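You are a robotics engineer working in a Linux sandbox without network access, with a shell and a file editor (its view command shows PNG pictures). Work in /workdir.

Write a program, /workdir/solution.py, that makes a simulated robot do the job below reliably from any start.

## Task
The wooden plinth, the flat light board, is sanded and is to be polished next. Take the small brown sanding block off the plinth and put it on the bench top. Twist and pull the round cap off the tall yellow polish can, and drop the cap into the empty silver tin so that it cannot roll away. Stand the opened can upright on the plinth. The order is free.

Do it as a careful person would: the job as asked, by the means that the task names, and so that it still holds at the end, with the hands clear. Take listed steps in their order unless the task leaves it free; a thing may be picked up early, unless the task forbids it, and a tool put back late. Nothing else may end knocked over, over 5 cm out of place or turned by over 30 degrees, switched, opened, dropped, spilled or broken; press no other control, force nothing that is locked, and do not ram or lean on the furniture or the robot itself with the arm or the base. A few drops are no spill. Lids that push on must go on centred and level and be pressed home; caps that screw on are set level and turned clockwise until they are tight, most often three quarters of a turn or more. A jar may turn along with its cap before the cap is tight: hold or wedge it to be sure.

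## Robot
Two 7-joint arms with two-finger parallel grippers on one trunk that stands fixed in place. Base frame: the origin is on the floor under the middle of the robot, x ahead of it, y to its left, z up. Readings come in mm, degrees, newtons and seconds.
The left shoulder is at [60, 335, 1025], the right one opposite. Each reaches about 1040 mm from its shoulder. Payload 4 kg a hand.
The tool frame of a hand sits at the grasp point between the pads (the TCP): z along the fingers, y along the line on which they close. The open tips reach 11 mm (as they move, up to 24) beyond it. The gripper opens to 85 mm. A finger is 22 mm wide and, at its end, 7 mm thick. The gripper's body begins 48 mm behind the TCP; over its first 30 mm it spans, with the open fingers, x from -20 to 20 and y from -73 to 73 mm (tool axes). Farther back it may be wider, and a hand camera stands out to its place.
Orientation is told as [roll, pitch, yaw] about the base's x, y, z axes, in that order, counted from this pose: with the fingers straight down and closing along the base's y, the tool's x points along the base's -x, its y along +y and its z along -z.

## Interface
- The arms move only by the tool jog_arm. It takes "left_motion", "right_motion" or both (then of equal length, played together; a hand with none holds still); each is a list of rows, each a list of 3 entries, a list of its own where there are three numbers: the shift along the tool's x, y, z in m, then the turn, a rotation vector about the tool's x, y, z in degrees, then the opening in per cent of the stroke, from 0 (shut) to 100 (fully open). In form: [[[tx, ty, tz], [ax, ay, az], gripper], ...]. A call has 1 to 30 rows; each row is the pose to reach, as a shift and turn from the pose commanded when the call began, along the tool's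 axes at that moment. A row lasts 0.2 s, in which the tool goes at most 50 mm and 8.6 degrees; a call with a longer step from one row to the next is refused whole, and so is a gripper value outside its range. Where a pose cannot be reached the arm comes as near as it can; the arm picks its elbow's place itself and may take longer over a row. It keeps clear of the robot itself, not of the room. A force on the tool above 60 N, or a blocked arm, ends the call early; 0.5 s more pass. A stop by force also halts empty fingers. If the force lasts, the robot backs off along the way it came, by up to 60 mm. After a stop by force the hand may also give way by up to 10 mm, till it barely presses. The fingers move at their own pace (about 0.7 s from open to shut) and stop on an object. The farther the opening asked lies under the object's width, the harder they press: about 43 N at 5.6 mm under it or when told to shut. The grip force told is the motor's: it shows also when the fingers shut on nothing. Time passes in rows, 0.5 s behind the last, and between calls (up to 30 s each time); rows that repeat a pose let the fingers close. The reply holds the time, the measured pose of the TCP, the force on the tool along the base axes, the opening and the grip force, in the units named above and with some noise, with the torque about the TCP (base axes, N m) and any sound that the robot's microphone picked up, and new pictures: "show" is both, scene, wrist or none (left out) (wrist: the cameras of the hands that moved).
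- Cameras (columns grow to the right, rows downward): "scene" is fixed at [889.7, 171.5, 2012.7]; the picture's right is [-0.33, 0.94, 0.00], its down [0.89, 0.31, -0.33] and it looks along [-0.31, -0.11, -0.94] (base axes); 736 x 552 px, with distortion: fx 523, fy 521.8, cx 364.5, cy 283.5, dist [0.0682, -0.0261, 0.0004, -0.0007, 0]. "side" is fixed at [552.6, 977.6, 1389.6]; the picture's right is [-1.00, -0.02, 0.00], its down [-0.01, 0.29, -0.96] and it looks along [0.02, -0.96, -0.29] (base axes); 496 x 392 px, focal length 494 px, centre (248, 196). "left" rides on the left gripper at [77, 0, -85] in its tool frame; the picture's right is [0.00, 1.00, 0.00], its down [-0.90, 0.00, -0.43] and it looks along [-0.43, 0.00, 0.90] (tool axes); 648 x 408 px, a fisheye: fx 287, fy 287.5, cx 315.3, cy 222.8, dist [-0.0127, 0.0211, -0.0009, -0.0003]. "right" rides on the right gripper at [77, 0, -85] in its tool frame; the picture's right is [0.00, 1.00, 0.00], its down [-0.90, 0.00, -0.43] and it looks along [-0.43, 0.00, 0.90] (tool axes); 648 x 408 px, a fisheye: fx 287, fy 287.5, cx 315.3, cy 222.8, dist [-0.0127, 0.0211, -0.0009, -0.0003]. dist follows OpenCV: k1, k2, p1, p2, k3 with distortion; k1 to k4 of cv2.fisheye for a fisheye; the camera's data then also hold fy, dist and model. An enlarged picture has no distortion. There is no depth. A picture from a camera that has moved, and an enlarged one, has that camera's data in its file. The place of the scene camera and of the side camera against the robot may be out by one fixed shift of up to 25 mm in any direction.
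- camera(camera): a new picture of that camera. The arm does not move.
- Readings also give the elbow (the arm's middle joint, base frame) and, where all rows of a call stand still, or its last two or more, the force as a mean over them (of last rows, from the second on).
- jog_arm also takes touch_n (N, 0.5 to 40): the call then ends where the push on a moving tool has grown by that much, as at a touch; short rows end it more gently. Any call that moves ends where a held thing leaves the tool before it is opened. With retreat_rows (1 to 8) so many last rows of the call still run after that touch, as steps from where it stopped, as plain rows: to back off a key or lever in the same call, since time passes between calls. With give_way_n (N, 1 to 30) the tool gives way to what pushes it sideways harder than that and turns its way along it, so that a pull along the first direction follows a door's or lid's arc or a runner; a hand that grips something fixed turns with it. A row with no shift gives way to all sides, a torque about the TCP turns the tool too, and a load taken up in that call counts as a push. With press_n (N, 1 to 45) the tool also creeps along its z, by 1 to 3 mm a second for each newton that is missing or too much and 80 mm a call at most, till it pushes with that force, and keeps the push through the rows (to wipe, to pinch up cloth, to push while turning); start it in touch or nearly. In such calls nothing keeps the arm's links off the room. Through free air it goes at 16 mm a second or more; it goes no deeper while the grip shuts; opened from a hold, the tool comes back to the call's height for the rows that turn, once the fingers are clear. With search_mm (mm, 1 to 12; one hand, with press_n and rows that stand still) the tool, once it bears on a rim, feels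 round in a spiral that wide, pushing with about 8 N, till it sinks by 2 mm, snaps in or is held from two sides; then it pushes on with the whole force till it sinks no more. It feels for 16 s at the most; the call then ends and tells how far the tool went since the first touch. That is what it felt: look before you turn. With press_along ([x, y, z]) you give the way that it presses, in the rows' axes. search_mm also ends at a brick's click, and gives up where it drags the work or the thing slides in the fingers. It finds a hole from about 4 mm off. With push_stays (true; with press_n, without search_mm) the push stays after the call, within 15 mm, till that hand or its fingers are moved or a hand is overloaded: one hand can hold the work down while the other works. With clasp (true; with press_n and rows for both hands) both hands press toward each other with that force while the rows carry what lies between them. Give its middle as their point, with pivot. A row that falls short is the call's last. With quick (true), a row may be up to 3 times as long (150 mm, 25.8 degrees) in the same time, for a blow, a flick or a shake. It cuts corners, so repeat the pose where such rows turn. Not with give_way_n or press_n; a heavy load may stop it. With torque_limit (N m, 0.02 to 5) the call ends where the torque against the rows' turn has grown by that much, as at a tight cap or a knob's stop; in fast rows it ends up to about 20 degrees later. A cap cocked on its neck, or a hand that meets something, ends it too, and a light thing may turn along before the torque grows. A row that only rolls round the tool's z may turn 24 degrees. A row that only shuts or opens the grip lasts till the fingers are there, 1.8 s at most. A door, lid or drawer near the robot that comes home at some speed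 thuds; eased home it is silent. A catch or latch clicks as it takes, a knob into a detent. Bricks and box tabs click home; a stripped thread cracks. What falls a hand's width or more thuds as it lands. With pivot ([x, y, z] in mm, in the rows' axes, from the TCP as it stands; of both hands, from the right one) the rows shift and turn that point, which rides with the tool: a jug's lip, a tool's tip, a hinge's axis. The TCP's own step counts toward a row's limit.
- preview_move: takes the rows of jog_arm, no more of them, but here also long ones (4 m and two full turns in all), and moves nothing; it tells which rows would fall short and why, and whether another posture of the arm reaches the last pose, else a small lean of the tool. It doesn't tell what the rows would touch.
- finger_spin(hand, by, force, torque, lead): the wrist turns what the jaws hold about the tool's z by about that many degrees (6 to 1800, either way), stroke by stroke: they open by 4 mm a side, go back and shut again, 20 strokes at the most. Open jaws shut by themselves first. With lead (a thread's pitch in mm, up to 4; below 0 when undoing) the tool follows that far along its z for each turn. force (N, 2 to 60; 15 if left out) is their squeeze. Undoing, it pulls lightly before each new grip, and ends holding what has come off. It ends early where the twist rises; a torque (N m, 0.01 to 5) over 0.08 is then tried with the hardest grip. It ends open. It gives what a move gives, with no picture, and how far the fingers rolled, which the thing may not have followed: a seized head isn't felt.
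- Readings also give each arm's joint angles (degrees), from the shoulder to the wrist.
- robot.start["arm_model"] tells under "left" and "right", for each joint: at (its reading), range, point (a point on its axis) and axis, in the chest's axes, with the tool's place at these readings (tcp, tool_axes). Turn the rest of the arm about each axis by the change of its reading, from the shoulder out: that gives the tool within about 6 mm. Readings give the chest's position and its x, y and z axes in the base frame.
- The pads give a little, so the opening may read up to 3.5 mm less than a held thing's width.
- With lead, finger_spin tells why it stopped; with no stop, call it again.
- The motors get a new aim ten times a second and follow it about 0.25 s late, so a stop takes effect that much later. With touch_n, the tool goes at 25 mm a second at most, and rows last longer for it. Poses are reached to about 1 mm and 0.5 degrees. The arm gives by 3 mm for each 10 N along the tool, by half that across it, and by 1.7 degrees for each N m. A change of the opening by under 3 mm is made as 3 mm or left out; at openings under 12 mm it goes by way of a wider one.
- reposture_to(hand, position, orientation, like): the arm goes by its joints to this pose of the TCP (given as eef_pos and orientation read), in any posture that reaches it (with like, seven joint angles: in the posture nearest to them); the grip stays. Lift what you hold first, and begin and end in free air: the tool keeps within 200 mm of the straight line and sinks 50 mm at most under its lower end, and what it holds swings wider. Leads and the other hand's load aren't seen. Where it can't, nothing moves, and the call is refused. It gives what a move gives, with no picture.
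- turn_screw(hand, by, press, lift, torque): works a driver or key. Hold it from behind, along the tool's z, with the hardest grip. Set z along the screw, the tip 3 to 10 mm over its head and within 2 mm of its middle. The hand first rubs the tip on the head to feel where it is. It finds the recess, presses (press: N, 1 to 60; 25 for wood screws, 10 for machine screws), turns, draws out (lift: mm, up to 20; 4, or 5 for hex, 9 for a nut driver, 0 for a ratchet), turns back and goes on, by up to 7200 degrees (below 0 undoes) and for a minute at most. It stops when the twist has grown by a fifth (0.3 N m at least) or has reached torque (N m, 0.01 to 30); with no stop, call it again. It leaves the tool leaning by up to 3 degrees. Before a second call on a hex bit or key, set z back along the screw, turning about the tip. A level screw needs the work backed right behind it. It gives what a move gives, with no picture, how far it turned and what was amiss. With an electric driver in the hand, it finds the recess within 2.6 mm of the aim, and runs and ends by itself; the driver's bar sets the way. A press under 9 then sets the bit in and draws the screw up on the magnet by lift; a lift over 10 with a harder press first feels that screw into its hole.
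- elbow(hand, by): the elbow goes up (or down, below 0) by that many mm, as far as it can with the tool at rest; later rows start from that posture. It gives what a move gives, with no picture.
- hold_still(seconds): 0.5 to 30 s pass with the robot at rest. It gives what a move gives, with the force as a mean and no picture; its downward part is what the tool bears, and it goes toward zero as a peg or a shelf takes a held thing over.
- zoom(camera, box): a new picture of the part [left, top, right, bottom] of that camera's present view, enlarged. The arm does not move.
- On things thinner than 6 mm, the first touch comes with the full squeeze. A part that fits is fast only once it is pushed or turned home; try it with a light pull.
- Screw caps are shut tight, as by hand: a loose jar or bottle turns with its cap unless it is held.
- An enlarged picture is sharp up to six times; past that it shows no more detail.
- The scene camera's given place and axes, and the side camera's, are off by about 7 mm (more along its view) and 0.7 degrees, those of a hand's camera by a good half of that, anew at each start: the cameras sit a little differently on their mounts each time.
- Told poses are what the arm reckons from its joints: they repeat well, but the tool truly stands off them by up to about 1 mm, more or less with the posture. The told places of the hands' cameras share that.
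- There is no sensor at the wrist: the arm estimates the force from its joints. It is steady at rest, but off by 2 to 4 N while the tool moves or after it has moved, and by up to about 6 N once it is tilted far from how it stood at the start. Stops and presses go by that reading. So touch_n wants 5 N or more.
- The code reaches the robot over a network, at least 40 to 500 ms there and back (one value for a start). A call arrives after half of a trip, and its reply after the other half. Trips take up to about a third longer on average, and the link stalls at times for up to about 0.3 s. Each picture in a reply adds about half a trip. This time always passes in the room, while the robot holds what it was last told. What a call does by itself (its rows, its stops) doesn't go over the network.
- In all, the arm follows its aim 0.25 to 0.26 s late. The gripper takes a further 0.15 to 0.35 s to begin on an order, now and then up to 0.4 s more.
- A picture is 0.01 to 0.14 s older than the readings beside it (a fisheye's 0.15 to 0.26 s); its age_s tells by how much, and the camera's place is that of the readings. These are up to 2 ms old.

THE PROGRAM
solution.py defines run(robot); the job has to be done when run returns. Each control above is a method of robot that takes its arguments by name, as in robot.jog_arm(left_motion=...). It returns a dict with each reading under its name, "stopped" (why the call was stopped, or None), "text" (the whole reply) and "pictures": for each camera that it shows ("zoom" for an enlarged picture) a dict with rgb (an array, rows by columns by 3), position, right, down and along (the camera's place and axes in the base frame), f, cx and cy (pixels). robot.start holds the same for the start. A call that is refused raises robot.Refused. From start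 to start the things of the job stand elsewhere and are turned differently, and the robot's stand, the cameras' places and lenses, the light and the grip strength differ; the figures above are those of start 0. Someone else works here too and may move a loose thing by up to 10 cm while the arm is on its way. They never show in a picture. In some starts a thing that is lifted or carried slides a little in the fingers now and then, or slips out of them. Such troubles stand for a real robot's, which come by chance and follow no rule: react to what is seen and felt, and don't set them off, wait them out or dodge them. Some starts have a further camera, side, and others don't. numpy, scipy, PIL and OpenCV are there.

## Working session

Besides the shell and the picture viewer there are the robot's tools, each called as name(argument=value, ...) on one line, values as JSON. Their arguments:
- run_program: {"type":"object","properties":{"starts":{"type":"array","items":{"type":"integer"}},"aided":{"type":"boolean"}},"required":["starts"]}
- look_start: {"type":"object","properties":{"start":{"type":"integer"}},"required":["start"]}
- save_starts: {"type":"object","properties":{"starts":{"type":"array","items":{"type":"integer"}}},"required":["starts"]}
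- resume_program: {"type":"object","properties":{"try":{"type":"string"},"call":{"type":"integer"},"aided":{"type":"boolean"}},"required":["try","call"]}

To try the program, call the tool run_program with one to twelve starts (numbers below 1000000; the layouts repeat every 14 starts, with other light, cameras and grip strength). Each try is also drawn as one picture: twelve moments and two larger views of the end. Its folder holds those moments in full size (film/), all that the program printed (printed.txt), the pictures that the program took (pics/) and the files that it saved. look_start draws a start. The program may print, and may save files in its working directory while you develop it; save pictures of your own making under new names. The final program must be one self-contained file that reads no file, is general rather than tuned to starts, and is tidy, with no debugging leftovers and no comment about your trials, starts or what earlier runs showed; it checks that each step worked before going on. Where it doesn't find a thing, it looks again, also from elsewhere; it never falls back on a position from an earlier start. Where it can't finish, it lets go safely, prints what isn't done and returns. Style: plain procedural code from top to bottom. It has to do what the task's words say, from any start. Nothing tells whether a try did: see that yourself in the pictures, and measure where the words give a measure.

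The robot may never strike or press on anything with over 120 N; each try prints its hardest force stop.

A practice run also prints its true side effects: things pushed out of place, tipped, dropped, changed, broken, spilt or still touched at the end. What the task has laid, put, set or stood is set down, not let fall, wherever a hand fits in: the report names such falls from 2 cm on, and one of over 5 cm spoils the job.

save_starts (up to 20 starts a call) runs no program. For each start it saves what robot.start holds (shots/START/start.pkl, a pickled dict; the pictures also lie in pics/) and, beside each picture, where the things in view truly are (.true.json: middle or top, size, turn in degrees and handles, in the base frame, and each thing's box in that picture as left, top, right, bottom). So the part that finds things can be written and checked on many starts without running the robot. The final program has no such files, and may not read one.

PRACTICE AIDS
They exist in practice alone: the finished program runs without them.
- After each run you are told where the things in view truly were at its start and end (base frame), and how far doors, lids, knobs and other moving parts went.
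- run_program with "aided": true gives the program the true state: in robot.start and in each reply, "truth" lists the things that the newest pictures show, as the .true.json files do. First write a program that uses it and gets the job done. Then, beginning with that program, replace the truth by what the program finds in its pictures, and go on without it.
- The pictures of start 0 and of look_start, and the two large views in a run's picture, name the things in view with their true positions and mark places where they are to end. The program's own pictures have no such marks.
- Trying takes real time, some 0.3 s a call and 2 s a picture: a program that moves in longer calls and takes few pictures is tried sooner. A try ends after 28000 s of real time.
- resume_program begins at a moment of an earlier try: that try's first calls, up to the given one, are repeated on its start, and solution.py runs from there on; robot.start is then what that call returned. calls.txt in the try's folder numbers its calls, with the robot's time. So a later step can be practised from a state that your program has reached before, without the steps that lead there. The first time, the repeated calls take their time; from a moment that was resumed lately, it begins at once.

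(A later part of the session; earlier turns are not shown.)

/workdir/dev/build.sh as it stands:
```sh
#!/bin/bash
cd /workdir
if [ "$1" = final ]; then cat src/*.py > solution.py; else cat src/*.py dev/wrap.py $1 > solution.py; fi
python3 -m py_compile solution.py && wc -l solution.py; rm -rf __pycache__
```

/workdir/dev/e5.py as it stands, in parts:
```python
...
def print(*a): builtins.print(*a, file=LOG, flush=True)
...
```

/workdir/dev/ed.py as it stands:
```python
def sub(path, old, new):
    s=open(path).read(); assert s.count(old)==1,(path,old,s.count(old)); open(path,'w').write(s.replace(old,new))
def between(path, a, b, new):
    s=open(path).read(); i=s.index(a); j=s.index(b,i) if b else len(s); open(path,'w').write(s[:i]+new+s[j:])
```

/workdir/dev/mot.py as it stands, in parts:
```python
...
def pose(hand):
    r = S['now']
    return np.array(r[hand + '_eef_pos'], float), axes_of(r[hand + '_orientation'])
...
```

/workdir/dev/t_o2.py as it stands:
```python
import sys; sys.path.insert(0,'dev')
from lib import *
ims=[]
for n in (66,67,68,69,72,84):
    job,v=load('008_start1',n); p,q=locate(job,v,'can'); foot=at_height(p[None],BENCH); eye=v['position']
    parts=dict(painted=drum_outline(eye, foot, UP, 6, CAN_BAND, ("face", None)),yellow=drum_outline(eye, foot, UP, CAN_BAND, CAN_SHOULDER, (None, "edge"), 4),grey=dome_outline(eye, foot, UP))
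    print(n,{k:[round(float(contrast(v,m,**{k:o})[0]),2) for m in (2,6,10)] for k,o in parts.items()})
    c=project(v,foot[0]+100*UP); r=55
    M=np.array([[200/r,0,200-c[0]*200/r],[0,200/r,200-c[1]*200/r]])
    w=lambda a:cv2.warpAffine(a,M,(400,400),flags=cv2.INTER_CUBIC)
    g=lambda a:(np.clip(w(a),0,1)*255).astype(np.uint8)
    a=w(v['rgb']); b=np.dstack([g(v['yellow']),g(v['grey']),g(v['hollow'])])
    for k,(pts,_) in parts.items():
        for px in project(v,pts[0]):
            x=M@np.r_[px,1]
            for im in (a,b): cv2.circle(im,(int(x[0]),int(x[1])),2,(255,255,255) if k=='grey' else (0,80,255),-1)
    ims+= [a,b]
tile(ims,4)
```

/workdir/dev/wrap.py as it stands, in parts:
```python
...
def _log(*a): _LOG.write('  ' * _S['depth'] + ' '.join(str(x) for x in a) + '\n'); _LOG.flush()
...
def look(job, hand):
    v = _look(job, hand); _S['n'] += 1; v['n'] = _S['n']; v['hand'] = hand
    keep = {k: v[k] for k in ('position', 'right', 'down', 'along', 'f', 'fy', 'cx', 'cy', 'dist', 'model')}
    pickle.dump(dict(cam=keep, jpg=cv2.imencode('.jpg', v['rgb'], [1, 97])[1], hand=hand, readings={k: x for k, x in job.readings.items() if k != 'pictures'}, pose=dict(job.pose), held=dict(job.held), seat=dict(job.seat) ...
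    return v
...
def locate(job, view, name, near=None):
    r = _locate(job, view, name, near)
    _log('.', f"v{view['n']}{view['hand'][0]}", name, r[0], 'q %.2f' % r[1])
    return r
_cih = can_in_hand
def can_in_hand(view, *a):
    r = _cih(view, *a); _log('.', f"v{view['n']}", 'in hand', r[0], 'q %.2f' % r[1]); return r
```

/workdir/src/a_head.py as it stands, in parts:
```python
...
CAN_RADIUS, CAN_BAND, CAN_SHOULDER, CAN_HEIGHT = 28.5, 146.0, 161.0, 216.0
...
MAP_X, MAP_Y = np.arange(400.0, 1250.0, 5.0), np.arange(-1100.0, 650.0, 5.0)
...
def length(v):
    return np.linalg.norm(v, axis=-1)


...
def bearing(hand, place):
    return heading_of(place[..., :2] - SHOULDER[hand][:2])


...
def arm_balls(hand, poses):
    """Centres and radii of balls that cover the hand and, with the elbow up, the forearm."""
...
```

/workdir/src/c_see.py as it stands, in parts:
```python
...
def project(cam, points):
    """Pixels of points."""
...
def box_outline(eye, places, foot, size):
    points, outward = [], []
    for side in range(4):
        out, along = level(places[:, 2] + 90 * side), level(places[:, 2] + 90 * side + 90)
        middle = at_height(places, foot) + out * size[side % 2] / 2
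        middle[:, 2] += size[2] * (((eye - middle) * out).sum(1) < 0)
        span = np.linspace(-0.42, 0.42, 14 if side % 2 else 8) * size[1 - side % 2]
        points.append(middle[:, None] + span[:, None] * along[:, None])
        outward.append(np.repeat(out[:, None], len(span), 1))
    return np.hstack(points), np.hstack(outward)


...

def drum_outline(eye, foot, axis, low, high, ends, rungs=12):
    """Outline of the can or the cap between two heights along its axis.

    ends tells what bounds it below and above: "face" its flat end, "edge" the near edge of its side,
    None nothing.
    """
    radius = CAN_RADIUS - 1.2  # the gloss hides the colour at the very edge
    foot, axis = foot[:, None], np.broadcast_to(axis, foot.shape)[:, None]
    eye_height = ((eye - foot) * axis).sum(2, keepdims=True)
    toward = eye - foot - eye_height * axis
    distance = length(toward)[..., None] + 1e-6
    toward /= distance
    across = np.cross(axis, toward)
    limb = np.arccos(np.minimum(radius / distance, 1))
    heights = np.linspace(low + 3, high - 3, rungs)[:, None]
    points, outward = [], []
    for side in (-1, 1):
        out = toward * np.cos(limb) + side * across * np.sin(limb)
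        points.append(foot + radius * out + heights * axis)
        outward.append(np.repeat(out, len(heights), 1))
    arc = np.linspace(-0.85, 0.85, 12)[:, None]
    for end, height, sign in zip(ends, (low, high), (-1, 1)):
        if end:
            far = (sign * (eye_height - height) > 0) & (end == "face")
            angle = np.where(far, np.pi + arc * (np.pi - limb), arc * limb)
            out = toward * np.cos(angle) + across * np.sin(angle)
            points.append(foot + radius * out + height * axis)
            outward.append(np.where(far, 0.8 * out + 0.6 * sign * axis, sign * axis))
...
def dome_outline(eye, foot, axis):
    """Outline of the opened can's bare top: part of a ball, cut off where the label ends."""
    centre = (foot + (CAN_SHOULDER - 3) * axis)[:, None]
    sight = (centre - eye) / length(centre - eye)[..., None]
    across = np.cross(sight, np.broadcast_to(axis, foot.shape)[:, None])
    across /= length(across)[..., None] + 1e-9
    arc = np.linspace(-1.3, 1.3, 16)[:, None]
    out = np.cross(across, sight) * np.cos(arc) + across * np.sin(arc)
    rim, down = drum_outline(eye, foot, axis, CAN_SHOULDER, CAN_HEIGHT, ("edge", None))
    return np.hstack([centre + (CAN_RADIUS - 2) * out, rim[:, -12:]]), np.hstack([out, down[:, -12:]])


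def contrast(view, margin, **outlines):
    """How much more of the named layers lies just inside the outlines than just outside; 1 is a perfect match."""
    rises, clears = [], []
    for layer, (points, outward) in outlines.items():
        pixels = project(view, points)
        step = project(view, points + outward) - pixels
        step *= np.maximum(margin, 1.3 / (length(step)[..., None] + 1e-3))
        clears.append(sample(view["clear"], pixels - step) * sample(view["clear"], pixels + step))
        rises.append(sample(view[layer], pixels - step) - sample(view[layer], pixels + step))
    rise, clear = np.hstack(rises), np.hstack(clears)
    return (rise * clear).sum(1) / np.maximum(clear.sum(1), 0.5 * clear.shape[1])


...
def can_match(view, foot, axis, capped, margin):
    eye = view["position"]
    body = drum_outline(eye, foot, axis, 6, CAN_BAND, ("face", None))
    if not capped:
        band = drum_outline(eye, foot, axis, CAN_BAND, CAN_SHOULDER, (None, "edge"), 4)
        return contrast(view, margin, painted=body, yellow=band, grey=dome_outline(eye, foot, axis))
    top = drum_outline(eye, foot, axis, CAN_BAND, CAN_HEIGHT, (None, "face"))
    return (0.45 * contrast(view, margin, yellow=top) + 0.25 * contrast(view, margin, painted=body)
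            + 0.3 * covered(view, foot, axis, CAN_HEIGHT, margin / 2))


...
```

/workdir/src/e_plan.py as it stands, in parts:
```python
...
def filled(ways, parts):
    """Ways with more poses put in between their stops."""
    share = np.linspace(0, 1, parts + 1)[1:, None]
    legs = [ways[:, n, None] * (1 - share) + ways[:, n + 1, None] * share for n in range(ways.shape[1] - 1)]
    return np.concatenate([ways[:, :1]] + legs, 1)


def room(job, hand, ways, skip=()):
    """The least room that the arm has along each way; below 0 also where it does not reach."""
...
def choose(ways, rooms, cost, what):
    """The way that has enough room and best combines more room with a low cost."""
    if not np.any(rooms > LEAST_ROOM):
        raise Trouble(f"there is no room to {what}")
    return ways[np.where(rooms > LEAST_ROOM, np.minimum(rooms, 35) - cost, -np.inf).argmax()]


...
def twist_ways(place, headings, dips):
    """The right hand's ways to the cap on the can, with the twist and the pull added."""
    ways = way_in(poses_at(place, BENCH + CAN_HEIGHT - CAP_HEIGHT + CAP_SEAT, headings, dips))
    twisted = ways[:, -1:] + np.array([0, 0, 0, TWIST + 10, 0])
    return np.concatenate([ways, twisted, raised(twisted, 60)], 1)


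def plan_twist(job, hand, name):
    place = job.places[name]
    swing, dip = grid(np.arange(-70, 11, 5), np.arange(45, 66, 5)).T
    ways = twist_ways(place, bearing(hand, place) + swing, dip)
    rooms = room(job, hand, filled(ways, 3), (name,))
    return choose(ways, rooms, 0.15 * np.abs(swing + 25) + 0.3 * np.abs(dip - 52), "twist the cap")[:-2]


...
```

View /workdir/view/a.png

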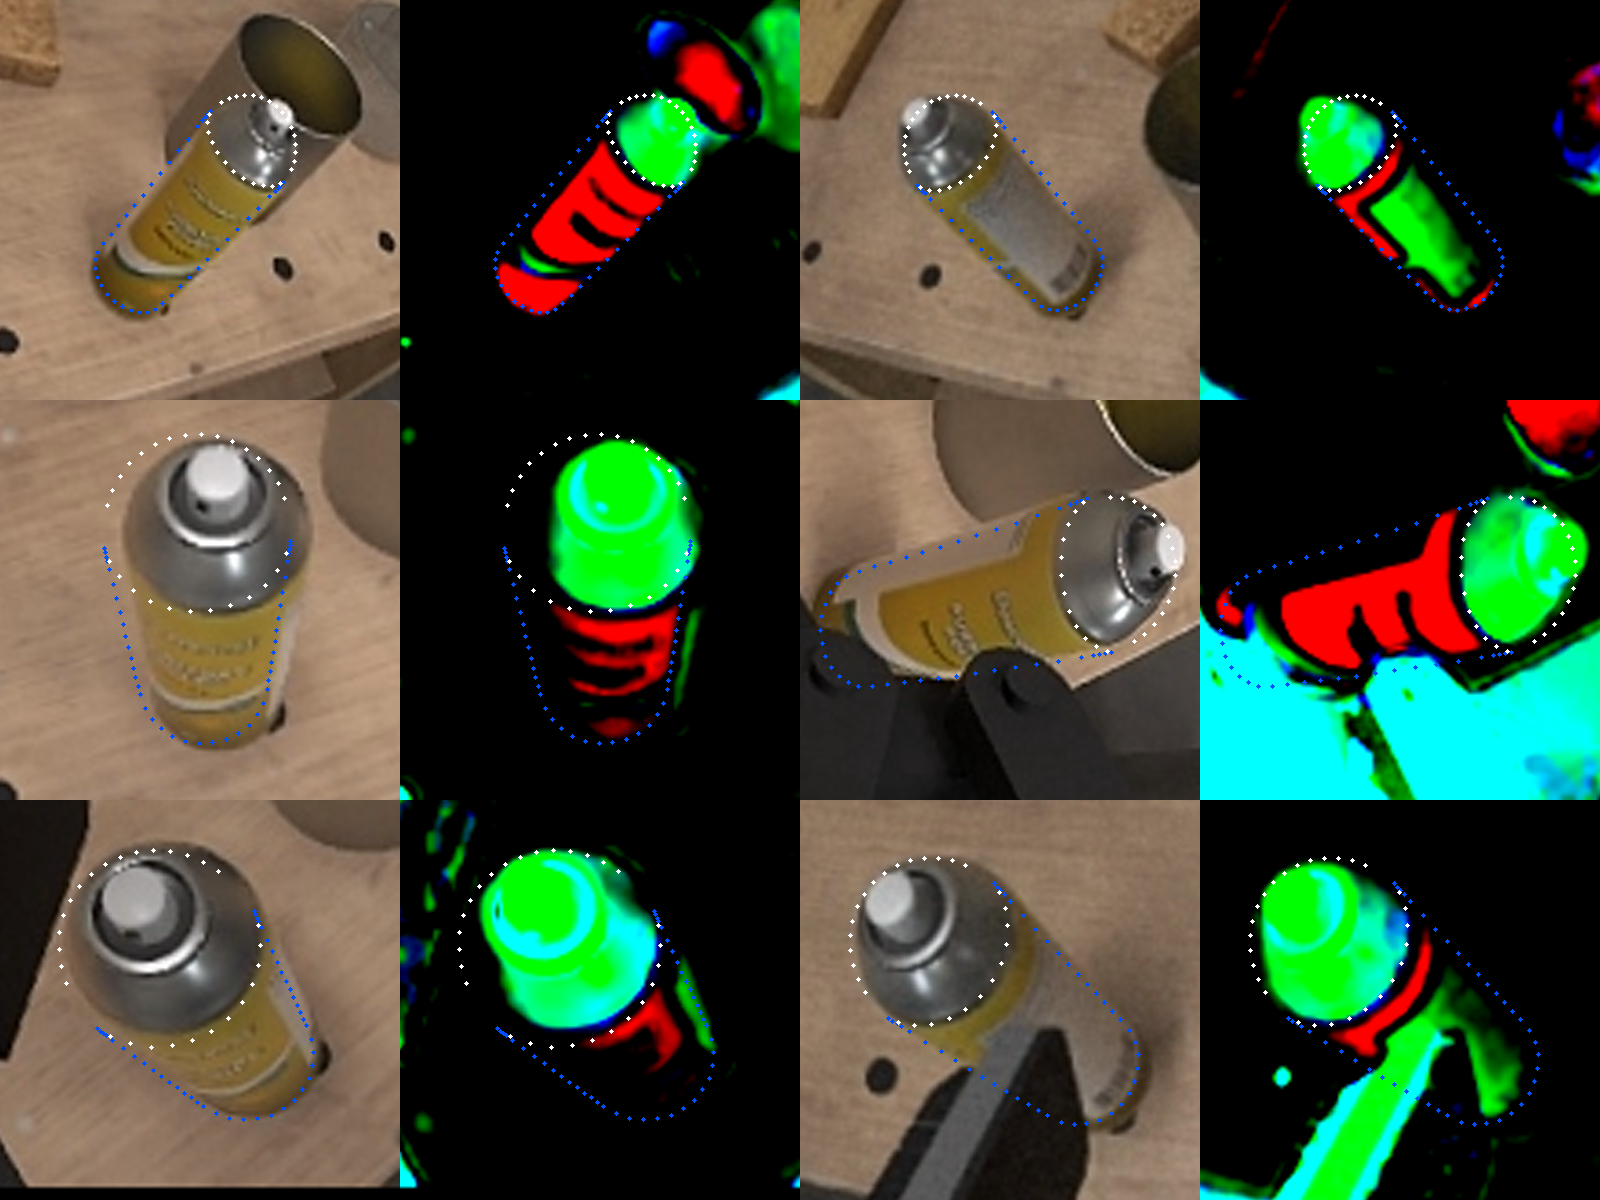

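```bash
cd /workdir && python3 - <<'E'
import sys; sys.path.insert(0,'dev')
from ed import *
C='src/c_see.py'
sub(C,'''low, high, ends, rungs=12):''','''low, high, ends, rungs=12, gloss=0.0):''')
sub(C,'''    None nothing.
''','''    None nothing. Seen steeply, a glossy side mirrors the bench up to gloss mm in from its edges.
''')
sub(C,'''    radius = CAN_RADIUS - 1.2  # the gloss hides the colour at the very edge
''','''    radius = CAN_RADIUS - 1.2
''')
sub(C,'''        points.append(foot + radius * out + heights * axis)
''','''        points.append(foot + (radius - gloss * steep) * out + heights * axis)
''')
sub(C,'''    points, outward = [], []
    for side in (-1, 1):
        out = toward''','''    steep = np.abs(eye_height - heights) / np.hypot(eye_height - heights, distance)
    points, outward = [], []
    for side in (-1, 1):
        out = toward''')
sub(C,'(CAN_RADIUS - 2) * out','(CAN_RADIUS - 5) * out')
sub(C,'''    body = drum_outline(eye, foot, axis, 6, CAN_BAND, ("face", None))
''','''    body = drum_outline(eye, foot, axis, 6, CAN_BAND, ("face", None), gloss=4.5)
''')
sub(C,'''(None, "edge"), 4)
        return contrast(view, margin, painted''','''(None, "edge"), rungs=4, gloss=4.5)
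        return contrast(view, margin + 2, painted''')
sub(C,'''        step = project(view, points + outward) - pixels
        step *= np.maximum(margin, 1.3 / (length(step)[..., None] + 1e-3))
''','''        step = project(view, points + outward) - pixels
        per_mm = view["f"] / length(points - view["position"])[..., None]
        step *= np.maximum(margin * per_mm, 1.3) / (length(step)[..., None] + 1e-3)
''')
E
python3 dev/t_open.py; python3 dev/t_o2.py | head -0
```

```text
 0 |H 4 5(0) 0.68 |H 3 6(1) 0.67 |H 3 4(0) 0.64 |H 2 3(0) 0.62 |l233 [-0.  0.] 0.64 |l710 [-6.  5.] 0.49
 1 |H 3 6(0) 0.39 |H 4 7(0) 0.37 |H -7 6(5) 0.54 |H -6 4(6) 0.58 |l248 [-2. -0.] 0.69 |l682 [ 1. -2.] 0.60
 2 |H 6 3(0) 0.53 |H -6 -2(0) 0.52 |H -12 -8(1) 0.52 |H -7 -3(0) 0.59 |l278 [-3.  1.] 0.55 |l787 [-6.  3.] 0.46
 3 |H 2 2(0) 0.43 |H 2 1(1) 0.40 |H 2 2(0) 0.42 |H 2 2(0) 0.43 |l224 [ 2. -1.] 0.70 |l787 [-2.  2.] 0.43
 4 |H 3 4(0) 0.40 |H 3 5(0) 0.41 |H 3 4(0) 0.55 |H 3 4(0) 0.52 |l225 [ 1. -0.] 0.66 |l642 [-2. -1.] 0.50
 5 |H 3 3(0) 0.66 |H 3 2(0) 0.68 |H 0 1(0) 0.58 |H 1 1(0) 0.61 |l230 [ 0. -1.] 0.69 |l808 [-5.  2.] 0.39
 6 |H 3 3(0) 0.63 |H 2 5(1) 0.61 |H 2 3(0) 0.65 |H 2 4(0) 0.66 |l239 [ 1. -1.] 0.68 |l721 [-3.  1.] 0.54
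 7
 8 |H 2 3(1) 0.49 |H 2 3(1) 0.46 |H 2 3(0) 0.52 |H 2 2(0) 0.53 |l226 [ 1. -2.] 0.75 |l768 [2. 0.] 0.54
 9 |H 3 2(1) 0.67 |H 3 2(1) 0.69 |H 3 3(0) 0.76 |H 2 4(0) 0.73 |l226 [ 0. -1.] 0.82 |l708 [-6. -6.] 0.59
10 |H 1 1(0) 0.69 |H -0 1(0) 0.66 |H 1 1(0) 0.74 |H 1 1(0) 0.82 |l225 [ 1. -3.] 0.80 |l752 [-5. -0.] 0.52
11 |H 2 4(0) 0.56 |H 1 3(1) 0.55 |H 1 4(1) 0.60 |H 1 4(0) 0.58 |l227 [ 3. -1.] 0.63 |l667 [ 6. -3.] 0.51
66 [ 1. -5.  0.] 0.53 0.52 | 67 [-1.  3.  0.] 0.35 0.22 | 68 [ 2. -1.  0.] 0.41 0.27 | 69 [ -0. -10.   0.] 0.43 0.4 | 70 [-1. -4.  0.] 0.19 0.47 | 71 [  93. -145.    0.] 0.27 0.48 | 72 [ 2. -5.  0.] 0.29 0.33 | 73 [  92. -144.    0.] 0.28 0.47 | 82 [ 0. -4.  0.] 0.53 0.52 | 83 [-1.  3.  0.] 0.36 0.22 | 84 [1. 6. 0.] 0.42 0.39 | 85 [-0. -9.  0.] 0.43 0.38 | Exception ignored on flushing sys.stdout:
BrokenPipeError: [Errno 32] Broken pipe
```

```bash
cd /workdir && grep -B12 -m1 "no room to twist" runs/008_start0/log.txt | cut -c1-220; grep -A1 "> plan_work_spot\|> plan_can" runs/008_start0/log.txt | grep = | head; python3 - <<'E'
import sys; sys.path.insert(0,'dev')
from lib import *
job=SimpleNamespace(places={'can':np.array([588.,-237,0])},held=dict(left='can',right=None),pose=dict(left=np.array([588.,-237,950,-47,15])),clutter=np.full((len(MAP_X),len(MAP_Y)),500.))
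for y in (-100,-170,-237,-300):
  job.places['can'][1]=y; job.pose['left'][1]=y; job.pose['left'][3]=bearing('left',job.places['can'])
  for dip in (45,55,65):
    sw=np.arange(-70,11,10); ways=twist_ways(job.places['can'],bearing('right',job.places['can'])+sw,dip)
    print(y,dip,room(job,'right',filled(ways,3),('can',)).round())
c,r=arm_balls('right',filled(ways,3)); cl,rl=arm_balls('left',job.pose['left'])
d=length(c[4][:,:,None]-cl)-r[:,None]-rl; i=np.unravel_index(d.argmin(),d.shape); print(i,d.min(),c[4][i[0],i[1]],cl[i[2]],r[i[1]],rl[i[2]])
E
```

```text
    . v94r can [ 586.8 -220.     0. ] q 0.79
    jog r [ 565.4 -186.  1129.3  -57.8   55. ] n 3 err [ 0.6 -0.4  0.3] F [-1.4, -0.7, 0.3] w 85.1 q [  19   30  -31   65   49   97 -102] t 237.7 
    . v95l plinth [751.   17.  -25.4] q 0.43
    . v96r plinth [827.  115.1   0.7] q 0.89
    . v95l tin [ 847.4 -259.     0. ] q 0.50
    . v96r tin [ 855.4 -260.6    0. ] q 0.89
    . v95l block [809.9 -24.5 -12.6] q 0.55
    . v96r block [802.4 -47.4 -25.3] q 0.53
    . v96r can [ 546.  -199.5    0. ] q 0.58
    jog r [ 546.6 -154.9 1182.6  -57.8   55. ] n 5 err [-0.3  0.   0.7] F [-1.2, -1.2, 0.7] w 85.1 q [  25   31  -32   54   51  107 -100] t 240.1 
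    jog r [ 535.9 -138.  1211.3  -57.8   55. ] n 3 err [ 0.2  0.4 -0.1] F [-1.5, -0.9, -0.6] w 85.1 q [ 29  32 -30  46  52 113 -97] t 241.3 
    > plan_twist ['right', 'can'] t 241.3
      !! plan_twist Trouble('there is no room to twist the cap')
      = [ 565.6 -169.6  950.   -44.9   15. ]
      = [ 570.1 -167.3  950.   -44.6   15. ]
    = [[ 631.3 -196.6  965.   -45.4   15. ] [ 590.  -220.   965.   -46.3   15. ]]
      = [ 589.6 -213.9  950.   -46.    15. ]
      = [ 590.3 -214.   950.   -46.    15. ]
    = [[ 590.3 -230.2  965.   -46.7   15. ] [ 590.  -240.   965.   -47.3   15. ]]
      = [ 590.3 -234.2  950.   -47.    15. ]
      = [ 588.8 -236.3  950.   -47.2   15. ]
    = [[ 590.1 -241.2  965.   -47.3   15. ] [ 590.  -240.   965.   -47.3   15. ]]
      = [ 587.3 -235.7  950.   -47.3   15. ]
-100 45 [22. 19. 15. 12.  9.  9.  9. 10.  9.]
-100 55 [27. 21. 17. 12.  9.  9.  9. 10.  9.]
-100 65 [-100.   23.   16.   11.    9.    9.    9.   10.    9.]
-170 45 [23. 20. 16. 13. 10.  9.  9.  9.  9.]
-170 55 [28. 22. 18. 13.  9.  9.  9.  9.  9.]
-170 65 [-100.   24.   18.   12.    9.    9.    9.    9.    9.]
-237 45 [24. 21. 17. 14. 10.  9. 10.  9. 10.]
-237 55 [30. 24. 19. 14. 10.  9. 10.  9.  9.]
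-237 65 [33. 27. 20. 14. 10.  9.  9.  9.  9.]
-300 45 [26. 22. 18. 15. 12.  9.  9.  9. 10.]
-300 55 [33. 26. 21. 16. 11.  9.  9.  9. 10.]
-300 65 [35. 29. 22. 16. 11.  9.  9.  9. 10.]
(np.int64(18), np.int64(0), np.int64(15)) 2.9803315657969094 [ 567.4 -260.  1069.3] [ 542.3 -245.  1054.1] 11.0 19.0
```

```bash
cd /workdir && python3 - <<'E'
import sys; sys.path.insert(0,'dev')
from ed import *
sub('src/e_plan.py','''    return choose(ways, rooms, 0.15 * np.abs(swing + 25) + 0.3 * np.abs(dip - 52), "twist the cap")[:-2]''','''    way = choose(ways, rooms, 0.15 * np.abs(swing + 25) + 0.3 * np.abs(dip - 52), "twist the cap")
    return way[[0, 1, 2, 5]]''')
sub('src/e_plan.py','''def plan_twist(job, hand, name):
''','''def plan_twist(job, hand, name):
    """The way to the cap, without the last stops: from right above, the can is not seen well."""
''')
W='dev/wrap.py'
sub(W,"places=dict(job.places), capped=job.capped)","places=dict(job.places), capped=job.capped, W=dict(_W), shown=v['shown'])")
sub(W,"v['hand'] = hand\n","v['hand'] = hand; v['shown'] = _S.get('shown', ())\n")
sub(W,'''    _log('.', f"v{view['n']}{view['hand'][0]}", name, r[0], 'q %.2f' % r[1])
    return r
''','''    t = _true(name, near) if name in _W else None
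    _log('.', f"v{view['n']}{view['hand'][0]}", name, r[0], 'q %.2f' % r[1], '' if t is None else f'err {r[0] - t}')
    if _S.get('cheat') and t is not None:
        return t, 0.8 * (name in view['shown']) * (name != 'can' or job.capped == (abs(_W['cap']['centre'][2] - _W['can']['centre'][2] - 93) < 8))
    return r
_W = {}
_NAMES = {'furniture polish can': 'can', 'quench tin': 'tin', 'wooden plinth': 'plinth', 'small sanding block': 'block', 'lid': 'cap', 'water jug': 'jug'}
def _true(name, near):
    h = 0 if near is None else near[2]
    return np.r_[_W[name]['centre'][:2], ((_W[name]['yaw'] - h + 90) % 180 - 90 + h) * (name in ('block', 'plinth'))]
class _Proxy:
    def __init__(s, robot): s.r = robot
    def __getattr__(s, k): return getattr(s.r, k)
    def camera(s, **k):
        r = s.r.camera(**k); t = {_NAMES[x['name']]: x for x in r.get('truth', []) if x['name'] in _NAMES}
        _W.update(t); _S['shown'] = tuple(t); return r
_run = run
def run(robot): _run(_Proxy(robot))
''')
sub(W,'''_log('.', f"v{view['n']}", 'in hand', r[0], 'q %.2f' % r[1]); return r''','''_log('.', f"v{view['n']}", 'in hand', r[0], 'q %.2f' % r[1], (round(a[0][2] - _W['can']['foot_top_z'][0]), _W['can']['tilt']) if _W else '')
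    return (np.array([a[0][2] - _W['can']['foot_top_z'][0], _W['can']['tilt']]), 0.8) if _S.get('cheat') else r''')
open('dev/cheat.py','w').write("_S['cheat'] = True\n")
E
dev/build.sh dev/cheat.py
```

```text
1102 solution.py
```

run_program(starts=[16,17,18,19,20,21,22,23,24,25,26,27], aided=true)

```text
start 16: the program ran to its end; ended at 372 s after 228 calls; force stops 0; side effects: none; picture: runs/009_start16/film.png
truly, at the start (base frame, mm): small sanding block middle [820.0, -6.0, 920.0], turned 180.0 degrees; side bench top top [838.0, -320.0, 880.0], turned -90.0 degrees; furniture polish can middle [835.0, -230.0, 977.0], turned -74.0 degrees; lid middle [835.0, -230.0, 1070.0], turned -74.0 degrees; quench tin middle [636.0, -491.0, 937.0], turned 14.0 degrees; wooden plinth middle [820.0, -6.0, 892.0], turned 180.0 degrees; vice jaw middle [533.0, 420.0, 950.0], slid to -0.0 (shut 0.0, open 80.0); vice screw bar middle [458.0, 420.0, 926.0], turned to -0.0 degrees (shut 0.0, open 200.0)
truly, at the end (base frame, mm): small sanding block middle [876.0, 185.0, 895.0], turned 180.0 degrees; side bench top top [838.0, -320.0, 880.0], turned -90.0 degrees; furniture polish can middle [821.0, -8.0, 1002.0], turned -70.0 degrees; lid middle [637.0, -489.0, 910.0], turned -15.0 degrees; quench tin middle [636.0, -491.0, 937.0], turned 14.0 degrees; wooden plinth middle [820.0, -6.0, 892.0], turned 180.0 degrees; vice jaw middle [533.0, 420.0, 950.0], slid to -0.0 (shut 0.0, open 80.0); vice screw bar middle [458.0, 420.0, 926.0], turned to -0.0 degrees (shut 0.0, open 200.0)
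truly, parts that move: vice jaw slides from 0 (shut) to 80 (open) mm: -0 at the start, -0 to -0 on the way, -0 at the end; vice screw bar turns from 0 (shut) to 200 (open) degrees: -0 at the start, -0 to -0 on the way, -0 at the end; left side bench drawer slides from 0 (shut) to 385 (open) mm: 0 at the start, 0 to 0 on the way, 0 at the end; right side bench drawer slides from 0 (shut) to 385 (open) mm: 0 at the start, 0 to 0 on the way, 0 at the end; bench grinder switch turns from -7 (shut) to 7 (open) degrees: -7 at the start, -7 to -7 on the way, -7 at the end; bench grinder wheels turns from 0 (shut) to 180 (open) degrees: 0 at the start, 0 to 0 on the way, 0 at the end
stand_can: the can has slid in the fingers
Done: the block is on the bench top
Done: the cap is off the can
Done: the cap is in the tin
Done: the can stands on the plinth

start 17: the program ran to its end; ended at 231 s after 162 calls; force stops 0; side effects: none; picture: runs/009_start17/film.png
truly, at the start (base frame, mm): small sanding block middle [820.0, -52.0, 920.0], turned 180.0 degrees; side bench top top [838.0, -320.0, 880.0], turned -90.0 degrees; furniture polish can middle [613.0, -252.0, 977.0], turned 75.0 degrees; lid middle [613.0, -252.0, 1070.0], turned 75.0 degrees; quench tin middle [711.0, -404.0, 937.0], turned 51.0 degrees; wooden plinth middle [820.0, -52.0, 892.0], turned 180.0 degrees; vice screw bar middle [458.0, 420.0, 926.0], turned to -0.0 degrees (shut 0.0, open 200.0); vice jaw middle [533.0, 420.0, 950.0], slid to -0.0 (shut 0.0, open 80.0)
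truly, at the end (base frame, mm): small sanding block middle [875.0, 142.0, 895.0], turned -180.0 degrees; side bench top top [838.0, -320.0, 880.0], turned -90.0 degrees; furniture polish can middle [821.0, -49.0, 1002.0], turned 94.0 degrees; lid middle [712.0, -416.0, 910.0], turned 119.0 degrees; quench tin middle [711.0, -404.0, 937.0], turned 51.0 degrees; wooden plinth middle [820.0, -52.0, 892.0], turned 180.0 degrees; vice jaw middle [533.0, 420.0, 950.0], slid to -0.0 (shut 0.0, open 80.0); vice screw bar middle [458.0, 420.0, 926.0], turned to -0.0 degrees (shut 0.0, open 200.0)
truly, parts that move: vice screw bar turns from 0 (shut) to 200 (open) degrees: -0 at the start, -0 to -0 on the way, -0 at the end; vice jaw slides from 0 (shut) to 80 (open) mm: -0 at the start, -0 to -0 on the way, -0 at the end; bench grinder switch turns from -7 (shut) to 7 (open) degrees: -7 at the start, -7 to -7 on the way, -7 at the end; bench grinder wheels turns from 0 (shut) to 180 (open) degrees: 0 at the start, 0 to 0 on the way, 0 at the end
Done: the block is on the bench top
Done: the cap is off the can
Done: the cap is in the tin
Done: the can stands on the plinth

start 18: the program ran to its end; ended at 257 s after 124 calls; force stops 0; side effects: none; picture: runs/009_start18/film.png
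truly, at the start (base frame, mm): small sanding block middle [770.0, 214.0, 920.0], turned -180.0 degrees; side bench top top [788.0, -320.0, 880.0], turned -90.0 degrees; furniture polish can middle [742.0, 56.0, 977.0], turned 13.0 degrees; lid middle [742.0, 56.0, 1070.0], turned 13.0 degrees; quench tin middle [617.0, -252.0, 937.0], turned 53.0 degrees; wooden plinth middle [770.0, 214.0, 892.0], turned -180.0 degrees; vice screw bar middle [408.0, 420.0, 926.0], turned to -0.0 degrees (shut 0.0, open 200.0); vice jaw middle [483.0, 420.0, 950.0], slid to -0.0 (shut 0.0, open 80.0)
truly, at the end (base frame, mm): small sanding block middle [560.0, 230.0, 895.0], turned -155.0 degrees; side bench top top [788.0, -320.0, 880.0], turned -90.0 degrees; furniture polish can middle [561.0, -21.0, 977.0], turned -5.0 degrees; lid middle [561.0, -21.0, 1070.0], turned -5.0 degrees; quench tin middle [617.0, -252.0, 937.0], turned 53.0 degrees; wooden plinth middle [770.0, 214.0, 892.0], turned 180.0 degrees; vice jaw middle [483.0, 420.0, 950.0], slid to -0.0 (shut 0.0, open 80.0); vice screw bar middle [408.0, 420.0, 926.0], turned to -0.0 degrees (shut 0.0, open 200.0); water jug middle [628.0, -446.0, 985.0], turned -150.0 degrees
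truly, parts that move: vice screw bar turns from 0 (shut) to 200 (open) degrees: -0 at the start, -0 to -0 on the way, -0 at the end; vice jaw slides from 0 (shut) to 80 (open) mm: -0 at the start, -0 to -0 on the way, -0 at the end
survey: the left hand does not get to [449.  57. 950.]
survey: the left hand does not get to [ 421.   77. 1200.]
survey: the left hand does not get to [ 410.  300. 1320.]
open_can: the left hand does not get to [451.  57. 950.]
open_can: the left hand does not get to [451.  57. 950.]
open_can: the left hand does not get to [451.  57. 950.]
open_can: the left hand does not get to [451.  57. 950.]
open_can: the left hand does not get to [451.  57. 950.]
Done: the block is on the bench top
NOT done: the cap is off the can
NOT done: the cap is in the tin
NOT done: the can stands on the plinth

start 19: the program ran to its end; ended at 246 s after 163 calls; force stops 0; side effects: none; picture: runs/009_start19/film.png
truly, at the start (base frame, mm): small sanding block middle [870.0, -34.0, 920.0], turned 180.0 degrees; side bench top top [888.0, -320.0, 880.0], turned -90.0 degrees; furniture polish can middle [609.0, -110.0, 977.0], turned 13.0 degrees; lid middle [609.0, -110.0, 1070.0], turned 13.0 degrees; quench tin middle [669.0, -494.0, 937.0], turned 61.0 degrees; wooden plinth middle [870.0, -34.0, 892.0], turned 180.0 degrees
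truly, at the end (base frame, mm): small sanding block middle [936.0, 149.0, 895.0], turned -180.0 degrees; side bench top top [888.0, -320.0, 880.0], turned -90.0 degrees; furniture polish can middle [871.0, -33.0, 1002.0], turned 39.0 degrees; lid middle [673.0, -505.0, 910.0], turned 40.0 degrees; quench tin middle [669.0, -494.0, 937.0], turned 61.0 degrees; wooden plinth middle [870.0, -34.0, 892.0], turned 180.0 degrees; vice screw bar middle [508.0, 420.0, 926.0], turned to -0.0 degrees (shut 0.0, open 200.0); vice jaw middle [583.0, 420.0, 950.0], slid to -0.0 (shut 0.0, open 80.0)
truly, parts that move: vice screw bar turns from 0 (shut) to 200 (open) degrees: -0 at the start, -0 to -0 on the way, -0 at the end; vice jaw slides from 0 (shut) to 80 (open) mm: -0 at the start, -0 to -0 on the way, -0 at the end; left side bench drawer slides from 0 (shut) to 385 (open) mm: 0 at the start, 0 to 0 on the way, 0 at the end; bench grinder switch turns from -7 (shut) to 7 (open) degrees: -7 at the start, -7 to -7 on the way, -7 at the end; bench grinder wheels turns from 0 (shut) to 180 (open) degrees: 0 at the start, 0 to 0 on the way, 0 at the end
Done: the block is on the bench top
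Done: the cap is off the can
Done: the cap is in the tin
Done: the can stands on the plinth

start 20: the program ran to its end; ended at 339 s after 213 calls; force stops 0; side effects: none; picture: runs/009_start20/film.png
truly, at the start (base frame, mm): small sanding block middle [820.0, 105.0, 920.0], turned 180.0 degrees; side bench top top [838.0, -370.0, 880.0], turned -90.0 degrees; furniture polish can middle [659.0, -48.0, 977.0], turned -173.0 degrees; lid middle [659.0, -48.0, 1070.0], turned -173.0 degrees; quench tin middle [771.0, -171.0, 937.0], turned -11.0 degrees; wooden plinth middle [820.0, 105.0, 892.0], turned 180.0 degrees; vice screw bar middle [458.0, 370.0, 926.0], turned to -0.0 degrees (shut 0.0, open 200.0); vice jaw middle [533.0, 370.0, 950.0], slid to -0.0 (shut 0.0, open 80.0)
truly, at the end (base frame, mm): small sanding block middle [921.0, 241.0, 895.0], turned 179.0 degrees; side bench top top [838.0, -370.0, 880.0], turned -90.0 degrees; furniture polish can middle [820.0, 104.0, 1002.0], turned -133.0 degrees; lid middle [771.0, -164.0, 910.0], turned -101.0 degrees; quench tin middle [771.0, -171.0, 937.0], turned -11.0 degrees; wooden plinth middle [820.0, 105.0, 892.0], turned 180.0 degrees; vice jaw middle [533.0, 370.0, 950.0], slid to -0.0 (shut 0.0, open 80.0); vice screw bar middle [458.0, 370.0, 926.0], turned to -0.0 degrees (shut 0.0, open 200.0)
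truly, parts that move: vice screw bar turns from 0 (shut) to 200 (open) degrees: -0 at the start, -0 to -0 on the way, -0 at the end; vice jaw slides from 0 (shut) to 80 (open) mm: -0 at the start, -0 to -0 on the way, -0 at the end
Done: the block is on the bench top
Done: the cap is off the can
Done: the cap is in the tin
Done: the can stands on the plinth

start 21: the program ran to its end; ended at 248 s after 183 calls; force stops 0; side effects: none; picture: runs/009_start21/film.png
truly, at the start (base frame, mm): small sanding block middle [820.0, 202.0, 920.0], turned 180.0 degrees; side bench top top [838.0, -370.0, 880.0], turned -90.0 degrees; furniture polish can middle [659.0, -119.0, 977.0], turned 110.0 degrees; lid middle [659.0, -119.0, 1070.0], turned 110.0 degrees; quench tin middle [661.0, -267.0, 937.0], turned 36.0 degrees; wooden plinth middle [820.0, 202.0, 892.0], turned 180.0 degrees; vice screw bar middle [458.0, 370.0, 926.0], turned to -0.0 degrees (shut 0.0, open 200.0); vice jaw middle [533.0, 370.0, 950.0], slid to -0.0 (shut 0.0, open 80.0)
truly, at the end (base frame, mm): small sanding block middle [785.0, 48.0, 895.0], turned 155.0 degrees; side bench top top [838.0, -370.0, 880.0], turned -90.0 degrees; furniture polish can middle [819.0, 201.0, 1002.0], turned -172.0 degrees; lid middle [653.0, -270.0, 910.0], turned 158.0 degrees; quench tin middle [661.0, -267.0, 937.0], turned 36.0 degrees; wooden plinth middle [820.0, 202.0, 892.0], turned 180.0 degrees; vice jaw middle [533.0, 370.0, 950.0], slid to -0.0 (shut 0.0, open 80.0); vice screw bar middle [458.0, 370.0, 926.0], turned to -0.0 degrees (shut 0.0, open 200.0); water jug middle [678.0, -458.0, 985.0], turned -150.0 degrees
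truly, parts that move: vice screw bar turns from 0 (shut) to 200 (open) degrees: -0 at the start, -0 to -0 on the way, -0 at the end; vice jaw slides from 0 (shut) to 80 (open) mm: -0 at the start, -0 to -0 on the way, -0 at the end
Done: the block is on the bench top
Done: the cap is off the can
Done: the cap is in the tin
Done: the can stands on the plinth

start 22: the program ran to its end; ended at 285 s after 194 calls; force stops 0; side effects: none; picture: runs/009_start22/film.png
truly, at the start (base frame, mm): small sanding block middle [878.0, 50.0, 920.0], turned -180.0 degrees; side bench top top [838.0, -370.0, 880.0], turned -90.0 degrees; furniture polish can middle [645.0, -86.0, 977.0], turned -96.0 degrees; lid middle [645.0, -86.0, 1070.0], turned -96.0 degrees; quench tin middle [811.0, -336.0, 937.0], turned 128.0 degrees; wooden plinth middle [878.0, 50.0, 892.0], turned -180.0 degrees; vice screw bar middle [458.0, 370.0, 926.0], turned to -0.0 degrees (shut 0.0, open 200.0); vice jaw middle [533.0, 370.0, 950.0], slid to -0.0 (shut 0.0, open 80.0)
truly, at the end (base frame, mm): small sanding block middle [860.0, 234.0, 895.0], turned -155.0 degrees; furniture polish can middle [877.0, 49.0, 1002.0], turned -60.0 degrees; lid middle [813.0, -329.0, 910.0], turned -4.0 degrees; quench tin middle [811.0, -336.0, 937.0], turned 128.0 degrees; wooden plinth middle [878.0, 50.0, 892.0], turned 180.0 degrees; vice jaw middle [533.0, 370.0, 950.0], slid to -0.0 (shut 0.0, open 80.0); vice screw bar middle [458.0, 370.0, 926.0], turned to -0.0 degrees (shut 0.0, open 200.0)
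truly, parts that move: vice screw bar turns from 0 (shut) to 200 (open) degrees: -0 at the start, -0 to -0 on the way, -0 at the end; vice jaw slides from 0 (shut) to 80 (open) mm: -0 at the start, -0 to -0 on the way, -0 at the end; bench grinder wheels turns from 0 (shut) to 180 (open) degrees: 0 at the start, 0 to 0 on the way, 0 at the end; bench grinder switch turns from -7 (shut) to 7 (open) degrees: -7 at the start, -7 to -7 on the way, -7 at the end
survey: the right hand does not get to [ 811. -336. 1200.]
stand_can: the can has slid in the fingers
Done: the block is on the bench top
Done: the cap is off the can
Done: the cap is in the tin
Done: the can stands on the plinth

start 23: the program ran to its end; ended at 275 s after 177 calls; force stops 0; side effects: none; picture: runs/009_start23/film.png
truly, at the start (base frame, mm): small sanding block middle [770.0, 48.0, 920.0], turned -180.0 degrees; side bench top top [788.0, -320.0, 880.0], turned -90.0 degrees; furniture polish can middle [692.0, -214.0, 977.0], turned -130.0 degrees; lid middle [692.0, -214.0, 1070.0], turned -130.0 degrees; quench tin middle [722.0, -365.0, 937.0], turned -153.0 degrees; wooden plinth middle [770.0, 48.0, 892.0], turned -180.0 degrees; vice jaw middle [483.0, 420.0, 950.0], slid to -0.0 (shut 0.0, open 80.0); vice screw bar middle [408.0, 420.0, 926.0], turned to -0.0 degrees (shut 0.0, open 200.0)
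truly, at the end (base frame, mm): small sanding block middle [666.0, 221.0, 895.0], turned -155.0 degrees; side bench top top [788.0, -320.0, 880.0], turned -90.0 degrees; furniture polish can middle [771.0, 49.0, 1002.0], turned -102.0 degrees; lid middle [734.0, -356.0, 910.0], turned -86.0 degrees; quench tin middle [722.0, -365.0, 937.0], turned -153.0 degrees; wooden plinth middle [770.0, 48.0, 892.0], turned 180.0 degrees; vice jaw middle [483.0, 420.0, 950.0], slid to -0.0 (shut 0.0, open 80.0); vice screw bar middle [408.0, 420.0, 926.0], turned to -0.0 degrees (shut 0.0, open 200.0)
truly, parts that move: vice jaw slides from 0 (shut) to 80 (open) mm: -0 at the start, -0 to -0 on the way, -0 at the end; vice screw bar turns from 0 (shut) to 200 (open) degrees: -0 at the start, -0 to -0 on the way, -0 at the end; bench grinder switch turns from -7 (shut) to 7 (open) degrees: -7 at the start, -7 to -7 on the way, -7 at the end; bench grinder wheels turns from 0 (shut) to 180 (open) degrees: 0 at the start, 0 to 0 on the way, 0 at the end
Done: the block is on the bench top
Done: the cap is off the can
Done: the cap is in the tin
Done: the can stands on the plinth

start 24: the program ran to its end; ended at 287 s after 193 calls; force stops 0; side effects: none; picture: runs/009_start24/film.png
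truly, at the start (base frame, mm): small sanding block middle [820.0, 2.0, 920.0], turned -180.0 degrees; side bench top top [838.0, -370.0, 880.0], turned -90.0 degrees; furniture polish can middle [755.0, -160.0, 977.0], turned -115.0 degrees; lid middle [755.0, -160.0, 1070.0], turned -115.0 degrees; quench tin middle [783.0, -271.0, 937.0], turned -173.0 degrees; wooden plinth middle [820.0, 2.0, 892.0], turned -180.0 degrees; vice screw bar middle [458.0, 370.0, 926.0], turned to -0.0 degrees (shut 0.0, open 200.0); vice jaw middle [533.0, 370.0, 950.0], slid to -0.0 (shut 0.0, open 80.0)
truly, at the end (base frame, mm): small sanding block middle [890.0, 171.0, 895.0], turned -180.0 degrees; side bench top top [838.0, -370.0, 880.0], turned -90.0 degrees; furniture polish can middle [822.0, 4.0, 1002.0], turned -85.0 degrees; lid middle [782.0, -269.0, 910.0], turned -53.0 degrees; quench tin middle [783.0, -271.0, 937.0], turned -173.0 degrees; wooden plinth middle [820.0, 2.0, 892.0], turned -180.0 degrees; vice jaw middle [533.0, 370.0, 950.0], slid to -0.0 (shut 0.0, open 80.0); vice screw bar middle [458.0, 370.0, 926.0], turned to -0.0 degrees (shut 0.0, open 200.0)
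truly, parts that move: vice screw bar turns from 0 (shut) to 200 (open) degrees: -0 at the start, -0 to -0 on the way, -0 at the end; vice jaw slides from 0 (shut) to 80 (open) mm: -0 at the start, -0 to -0 on the way, -0 at the end; bench grinder switch turns from -7 (shut) to 7 (open) degrees: -7 at the start, -7 to -7 on the way, -7 at the end
Done: the block is on the bench top
Done: the cap is off the can
Done: the cap is in the tin
Done: the can stands on the plinth

start 25: the program ran to its end; ended at 341 s after 164 calls; force stops 0; side effects: none; picture: runs/009_start25/film.png
truly, at the start (base frame, mm): small sanding block middle [820.0, 232.0, 920.0], turned 180.0 degrees; side bench top top [838.0, -320.0, 880.0], turned -90.0 degrees; furniture polish can middle [855.0, -40.0, 977.0], turned 120.0 degrees; lid middle [855.0, -40.0, 1070.0], turned 120.0 degrees; quench tin middle [685.0, -173.0, 937.0], turned -34.0 degrees; wooden plinth middle [820.0, 232.0, 892.0], turned 180.0 degrees; vice screw bar middle [458.0, 420.0, 926.0], turned to -0.0 degrees (shut 0.0, open 200.0); vice jaw middle [533.0, 420.0, 950.0], slid to -0.0 (shut 0.0, open 80.0)
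truly, at the end (base frame, mm): small sanding block middle [815.0, 58.0, 895.0], turned -179.0 degrees; side bench top top [838.0, -320.0, 880.0], turned -90.0 degrees; furniture polish can middle [590.0, -42.0, 977.0], turned 79.0 degrees; lid middle [590.0, -42.0, 1070.0], turned 79.0 degrees; quench tin middle [685.0, -173.0, 937.0], turned -34.0 degrees; wooden plinth middle [820.0, 232.0, 892.0], turned 180.0 degrees; vice jaw middle [533.0, 420.0, 950.0], slid to -0.0 (shut 0.0, open 80.0); vice screw bar middle [458.0, 420.0, 926.0], turned to -0.0 degrees (shut 0.0, open 200.0); water jug middle [678.0, -428.0, 985.0], turned -150.0 degrees
truly, parts that move: vice screw bar turns from 0 (shut) to 200 (open) degrees: -0 at the start, -0 to -0 on the way, -0 at the end; vice jaw slides from 0 (shut) to 80 (open) mm: -0 at the start, -0 to -0 on the way, -0 at the end
clear_plinth: the left hand stopped in row 6 (left hand): the held thing left the tool; the commanded pose is now the measured one
open_can: the left hand does not get to [480.  36. 950.]
open_can: the left hand does not get to [480.  36. 950.]
open_can: the left hand does not get to [480.  36. 950.]
open_can: the left hand does not get to [480.  36. 950.]
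open_can: the left hand does not get to [480.  36. 950.]
Done: the block is on the bench top
NOT done: the cap is off the can
NOT done: the cap is in the tin
NOT done: the can stands on the plinth

start 26: the program ran to its end; ended at 322 s after 224 calls; force stops 0; side effects: none; picture: runs/009_start26/film.png
truly, at the start (base frame, mm): small sanding block middle [870.0, 212.0, 920.0], turned 180.0 degrees; side bench top top [888.0, -320.0, 880.0], turned -90.0 degrees; furniture polish can middle [667.0, -19.0, 977.0], turned -54.0 degrees; lid middle [667.0, -19.0, 1070.0], turned -54.0 degrees; quench tin middle [930.0, -274.0, 937.0], turned 111.0 degrees; wooden plinth middle [870.0, 212.0, 892.0], turned 180.0 degrees; vice screw bar middle [508.0, 420.0, 926.0], turned to -0.0 degrees (shut 0.0, open 200.0); vice jaw middle [583.0, 420.0, 950.0], slid to -0.0 (shut 0.0, open 80.0)
truly, at the end (base frame, mm): small sanding block middle [830.0, 55.0, 895.0], turned 155.0 degrees; side bench top top [888.0, -320.0, 880.0], turned -90.0 degrees; furniture polish can middle [870.0, 211.0, 1002.0], turned -17.0 degrees; lid middle [919.0, -272.0, 910.0], turned -17.0 degrees; quench tin middle [930.0, -274.0, 937.0], turned 111.0 degrees; wooden plinth middle [870.0, 212.0, 892.0], turned 180.0 degrees; vice screw bar middle [508.0, 420.0, 926.0], turned to -0.0 degrees (shut 0.0, open 200.0); vice jaw middle [583.0, 420.0, 950.0], slid to -0.0 (shut 0.0, open 80.0)
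truly, parts that move: vice screw bar turns from 0 (shut) to 200 (open) degrees: -0 at the start, -0 to -0 on the way, -0 at the end; vice jaw slides from 0 (shut) to 80 (open) mm: -0 at the start, -0 to -0 on the way, -0 at the end; bench grinder wheels turns from 0 (shut) to 180 (open) degrees: 0 at the start, 0 to 0 on the way, 0 at the end; bench grinder switch turns from -7 (shut) to 7 (open) degrees: -7 at the start, -7 to -7 on the way, -7 at the end
survey: the right hand does not get to [ 930. -274. 1200.]
Done: the block is on the bench top
Done: the cap is off the can
Done: the cap is in the tin
Done: the can stands on the plinth

start 27: the program ran to its end; ended at 319 s after 188 calls; force stops 0; side effects: none; picture: runs/009_start27/film.png
truly, at the start (base frame, mm): small sanding block middle [785.0, 50.0, 920.0], turned 180.0 degrees; side bench top top [838.0, -370.0, 880.0], turned -90.0 degrees; furniture polish can middle [756.0, -323.0, 977.0], turned 92.0 degrees; lid middle [756.0, -323.0, 1070.0], turned 92.0 degrees; quench tin middle [622.0, -244.0, 937.0], turned 108.0 degrees; wooden plinth middle [785.0, 50.0, 892.0], turned 180.0 degrees; vice jaw middle [533.0, 370.0, 950.0], slid to -0.0 (shut 0.0, open 80.0); vice screw bar middle [458.0, 370.0, 926.0], turned to -0.0 degrees (shut 0.0, open 200.0)
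truly, at the end (base frame, mm): small sanding block middle [875.0, 220.0, 895.0], turned 180.0 degrees; side bench top top [838.0, -370.0, 880.0], turned -90.0 degrees; furniture polish can middle [784.0, 49.0, 1002.0], turned 133.0 degrees; lid middle [619.0, -250.0, 910.0], turned 161.0 degrees; quench tin middle [622.0, -244.0, 937.0], turned 108.0 degrees; wooden plinth middle [785.0, 50.0, 892.0], turned 180.0 degrees; vice jaw middle [533.0, 370.0, 950.0], slid to -0.0 (shut 0.0, open 80.0); vice screw bar middle [458.0, 370.0, 926.0], turned to -0.0 degrees (shut 0.0, open 200.0)
truly, parts that move: vice jaw slides from 0 (shut) to 80 (open) mm: -0 at the start, -0 to -0 on the way, -0 at the end; vice screw bar turns from 0 (shut) to 200 (open) degrees: -0 at the start, -0 to -0 on the way, -0 at the end; left side bench drawer slides from 0 (shut) to 385 (open) mm: 0 at the start, 0 to 0 on the way, 0 at the end; right side bench drawer slides from 0 (shut) to 385 (open) mm: 0 at the start, 0 to 0 on the way, 0 at the end; bench grinder wheels turns from 0 (shut) to 180 (open) degrees: 0 at the start, 0 to 0 on the way, 0 at the end
Done: the block is on the bench top
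Done: the cap is off the can
Done: the cap is in the tin
Done: the can stands on the plinth
```

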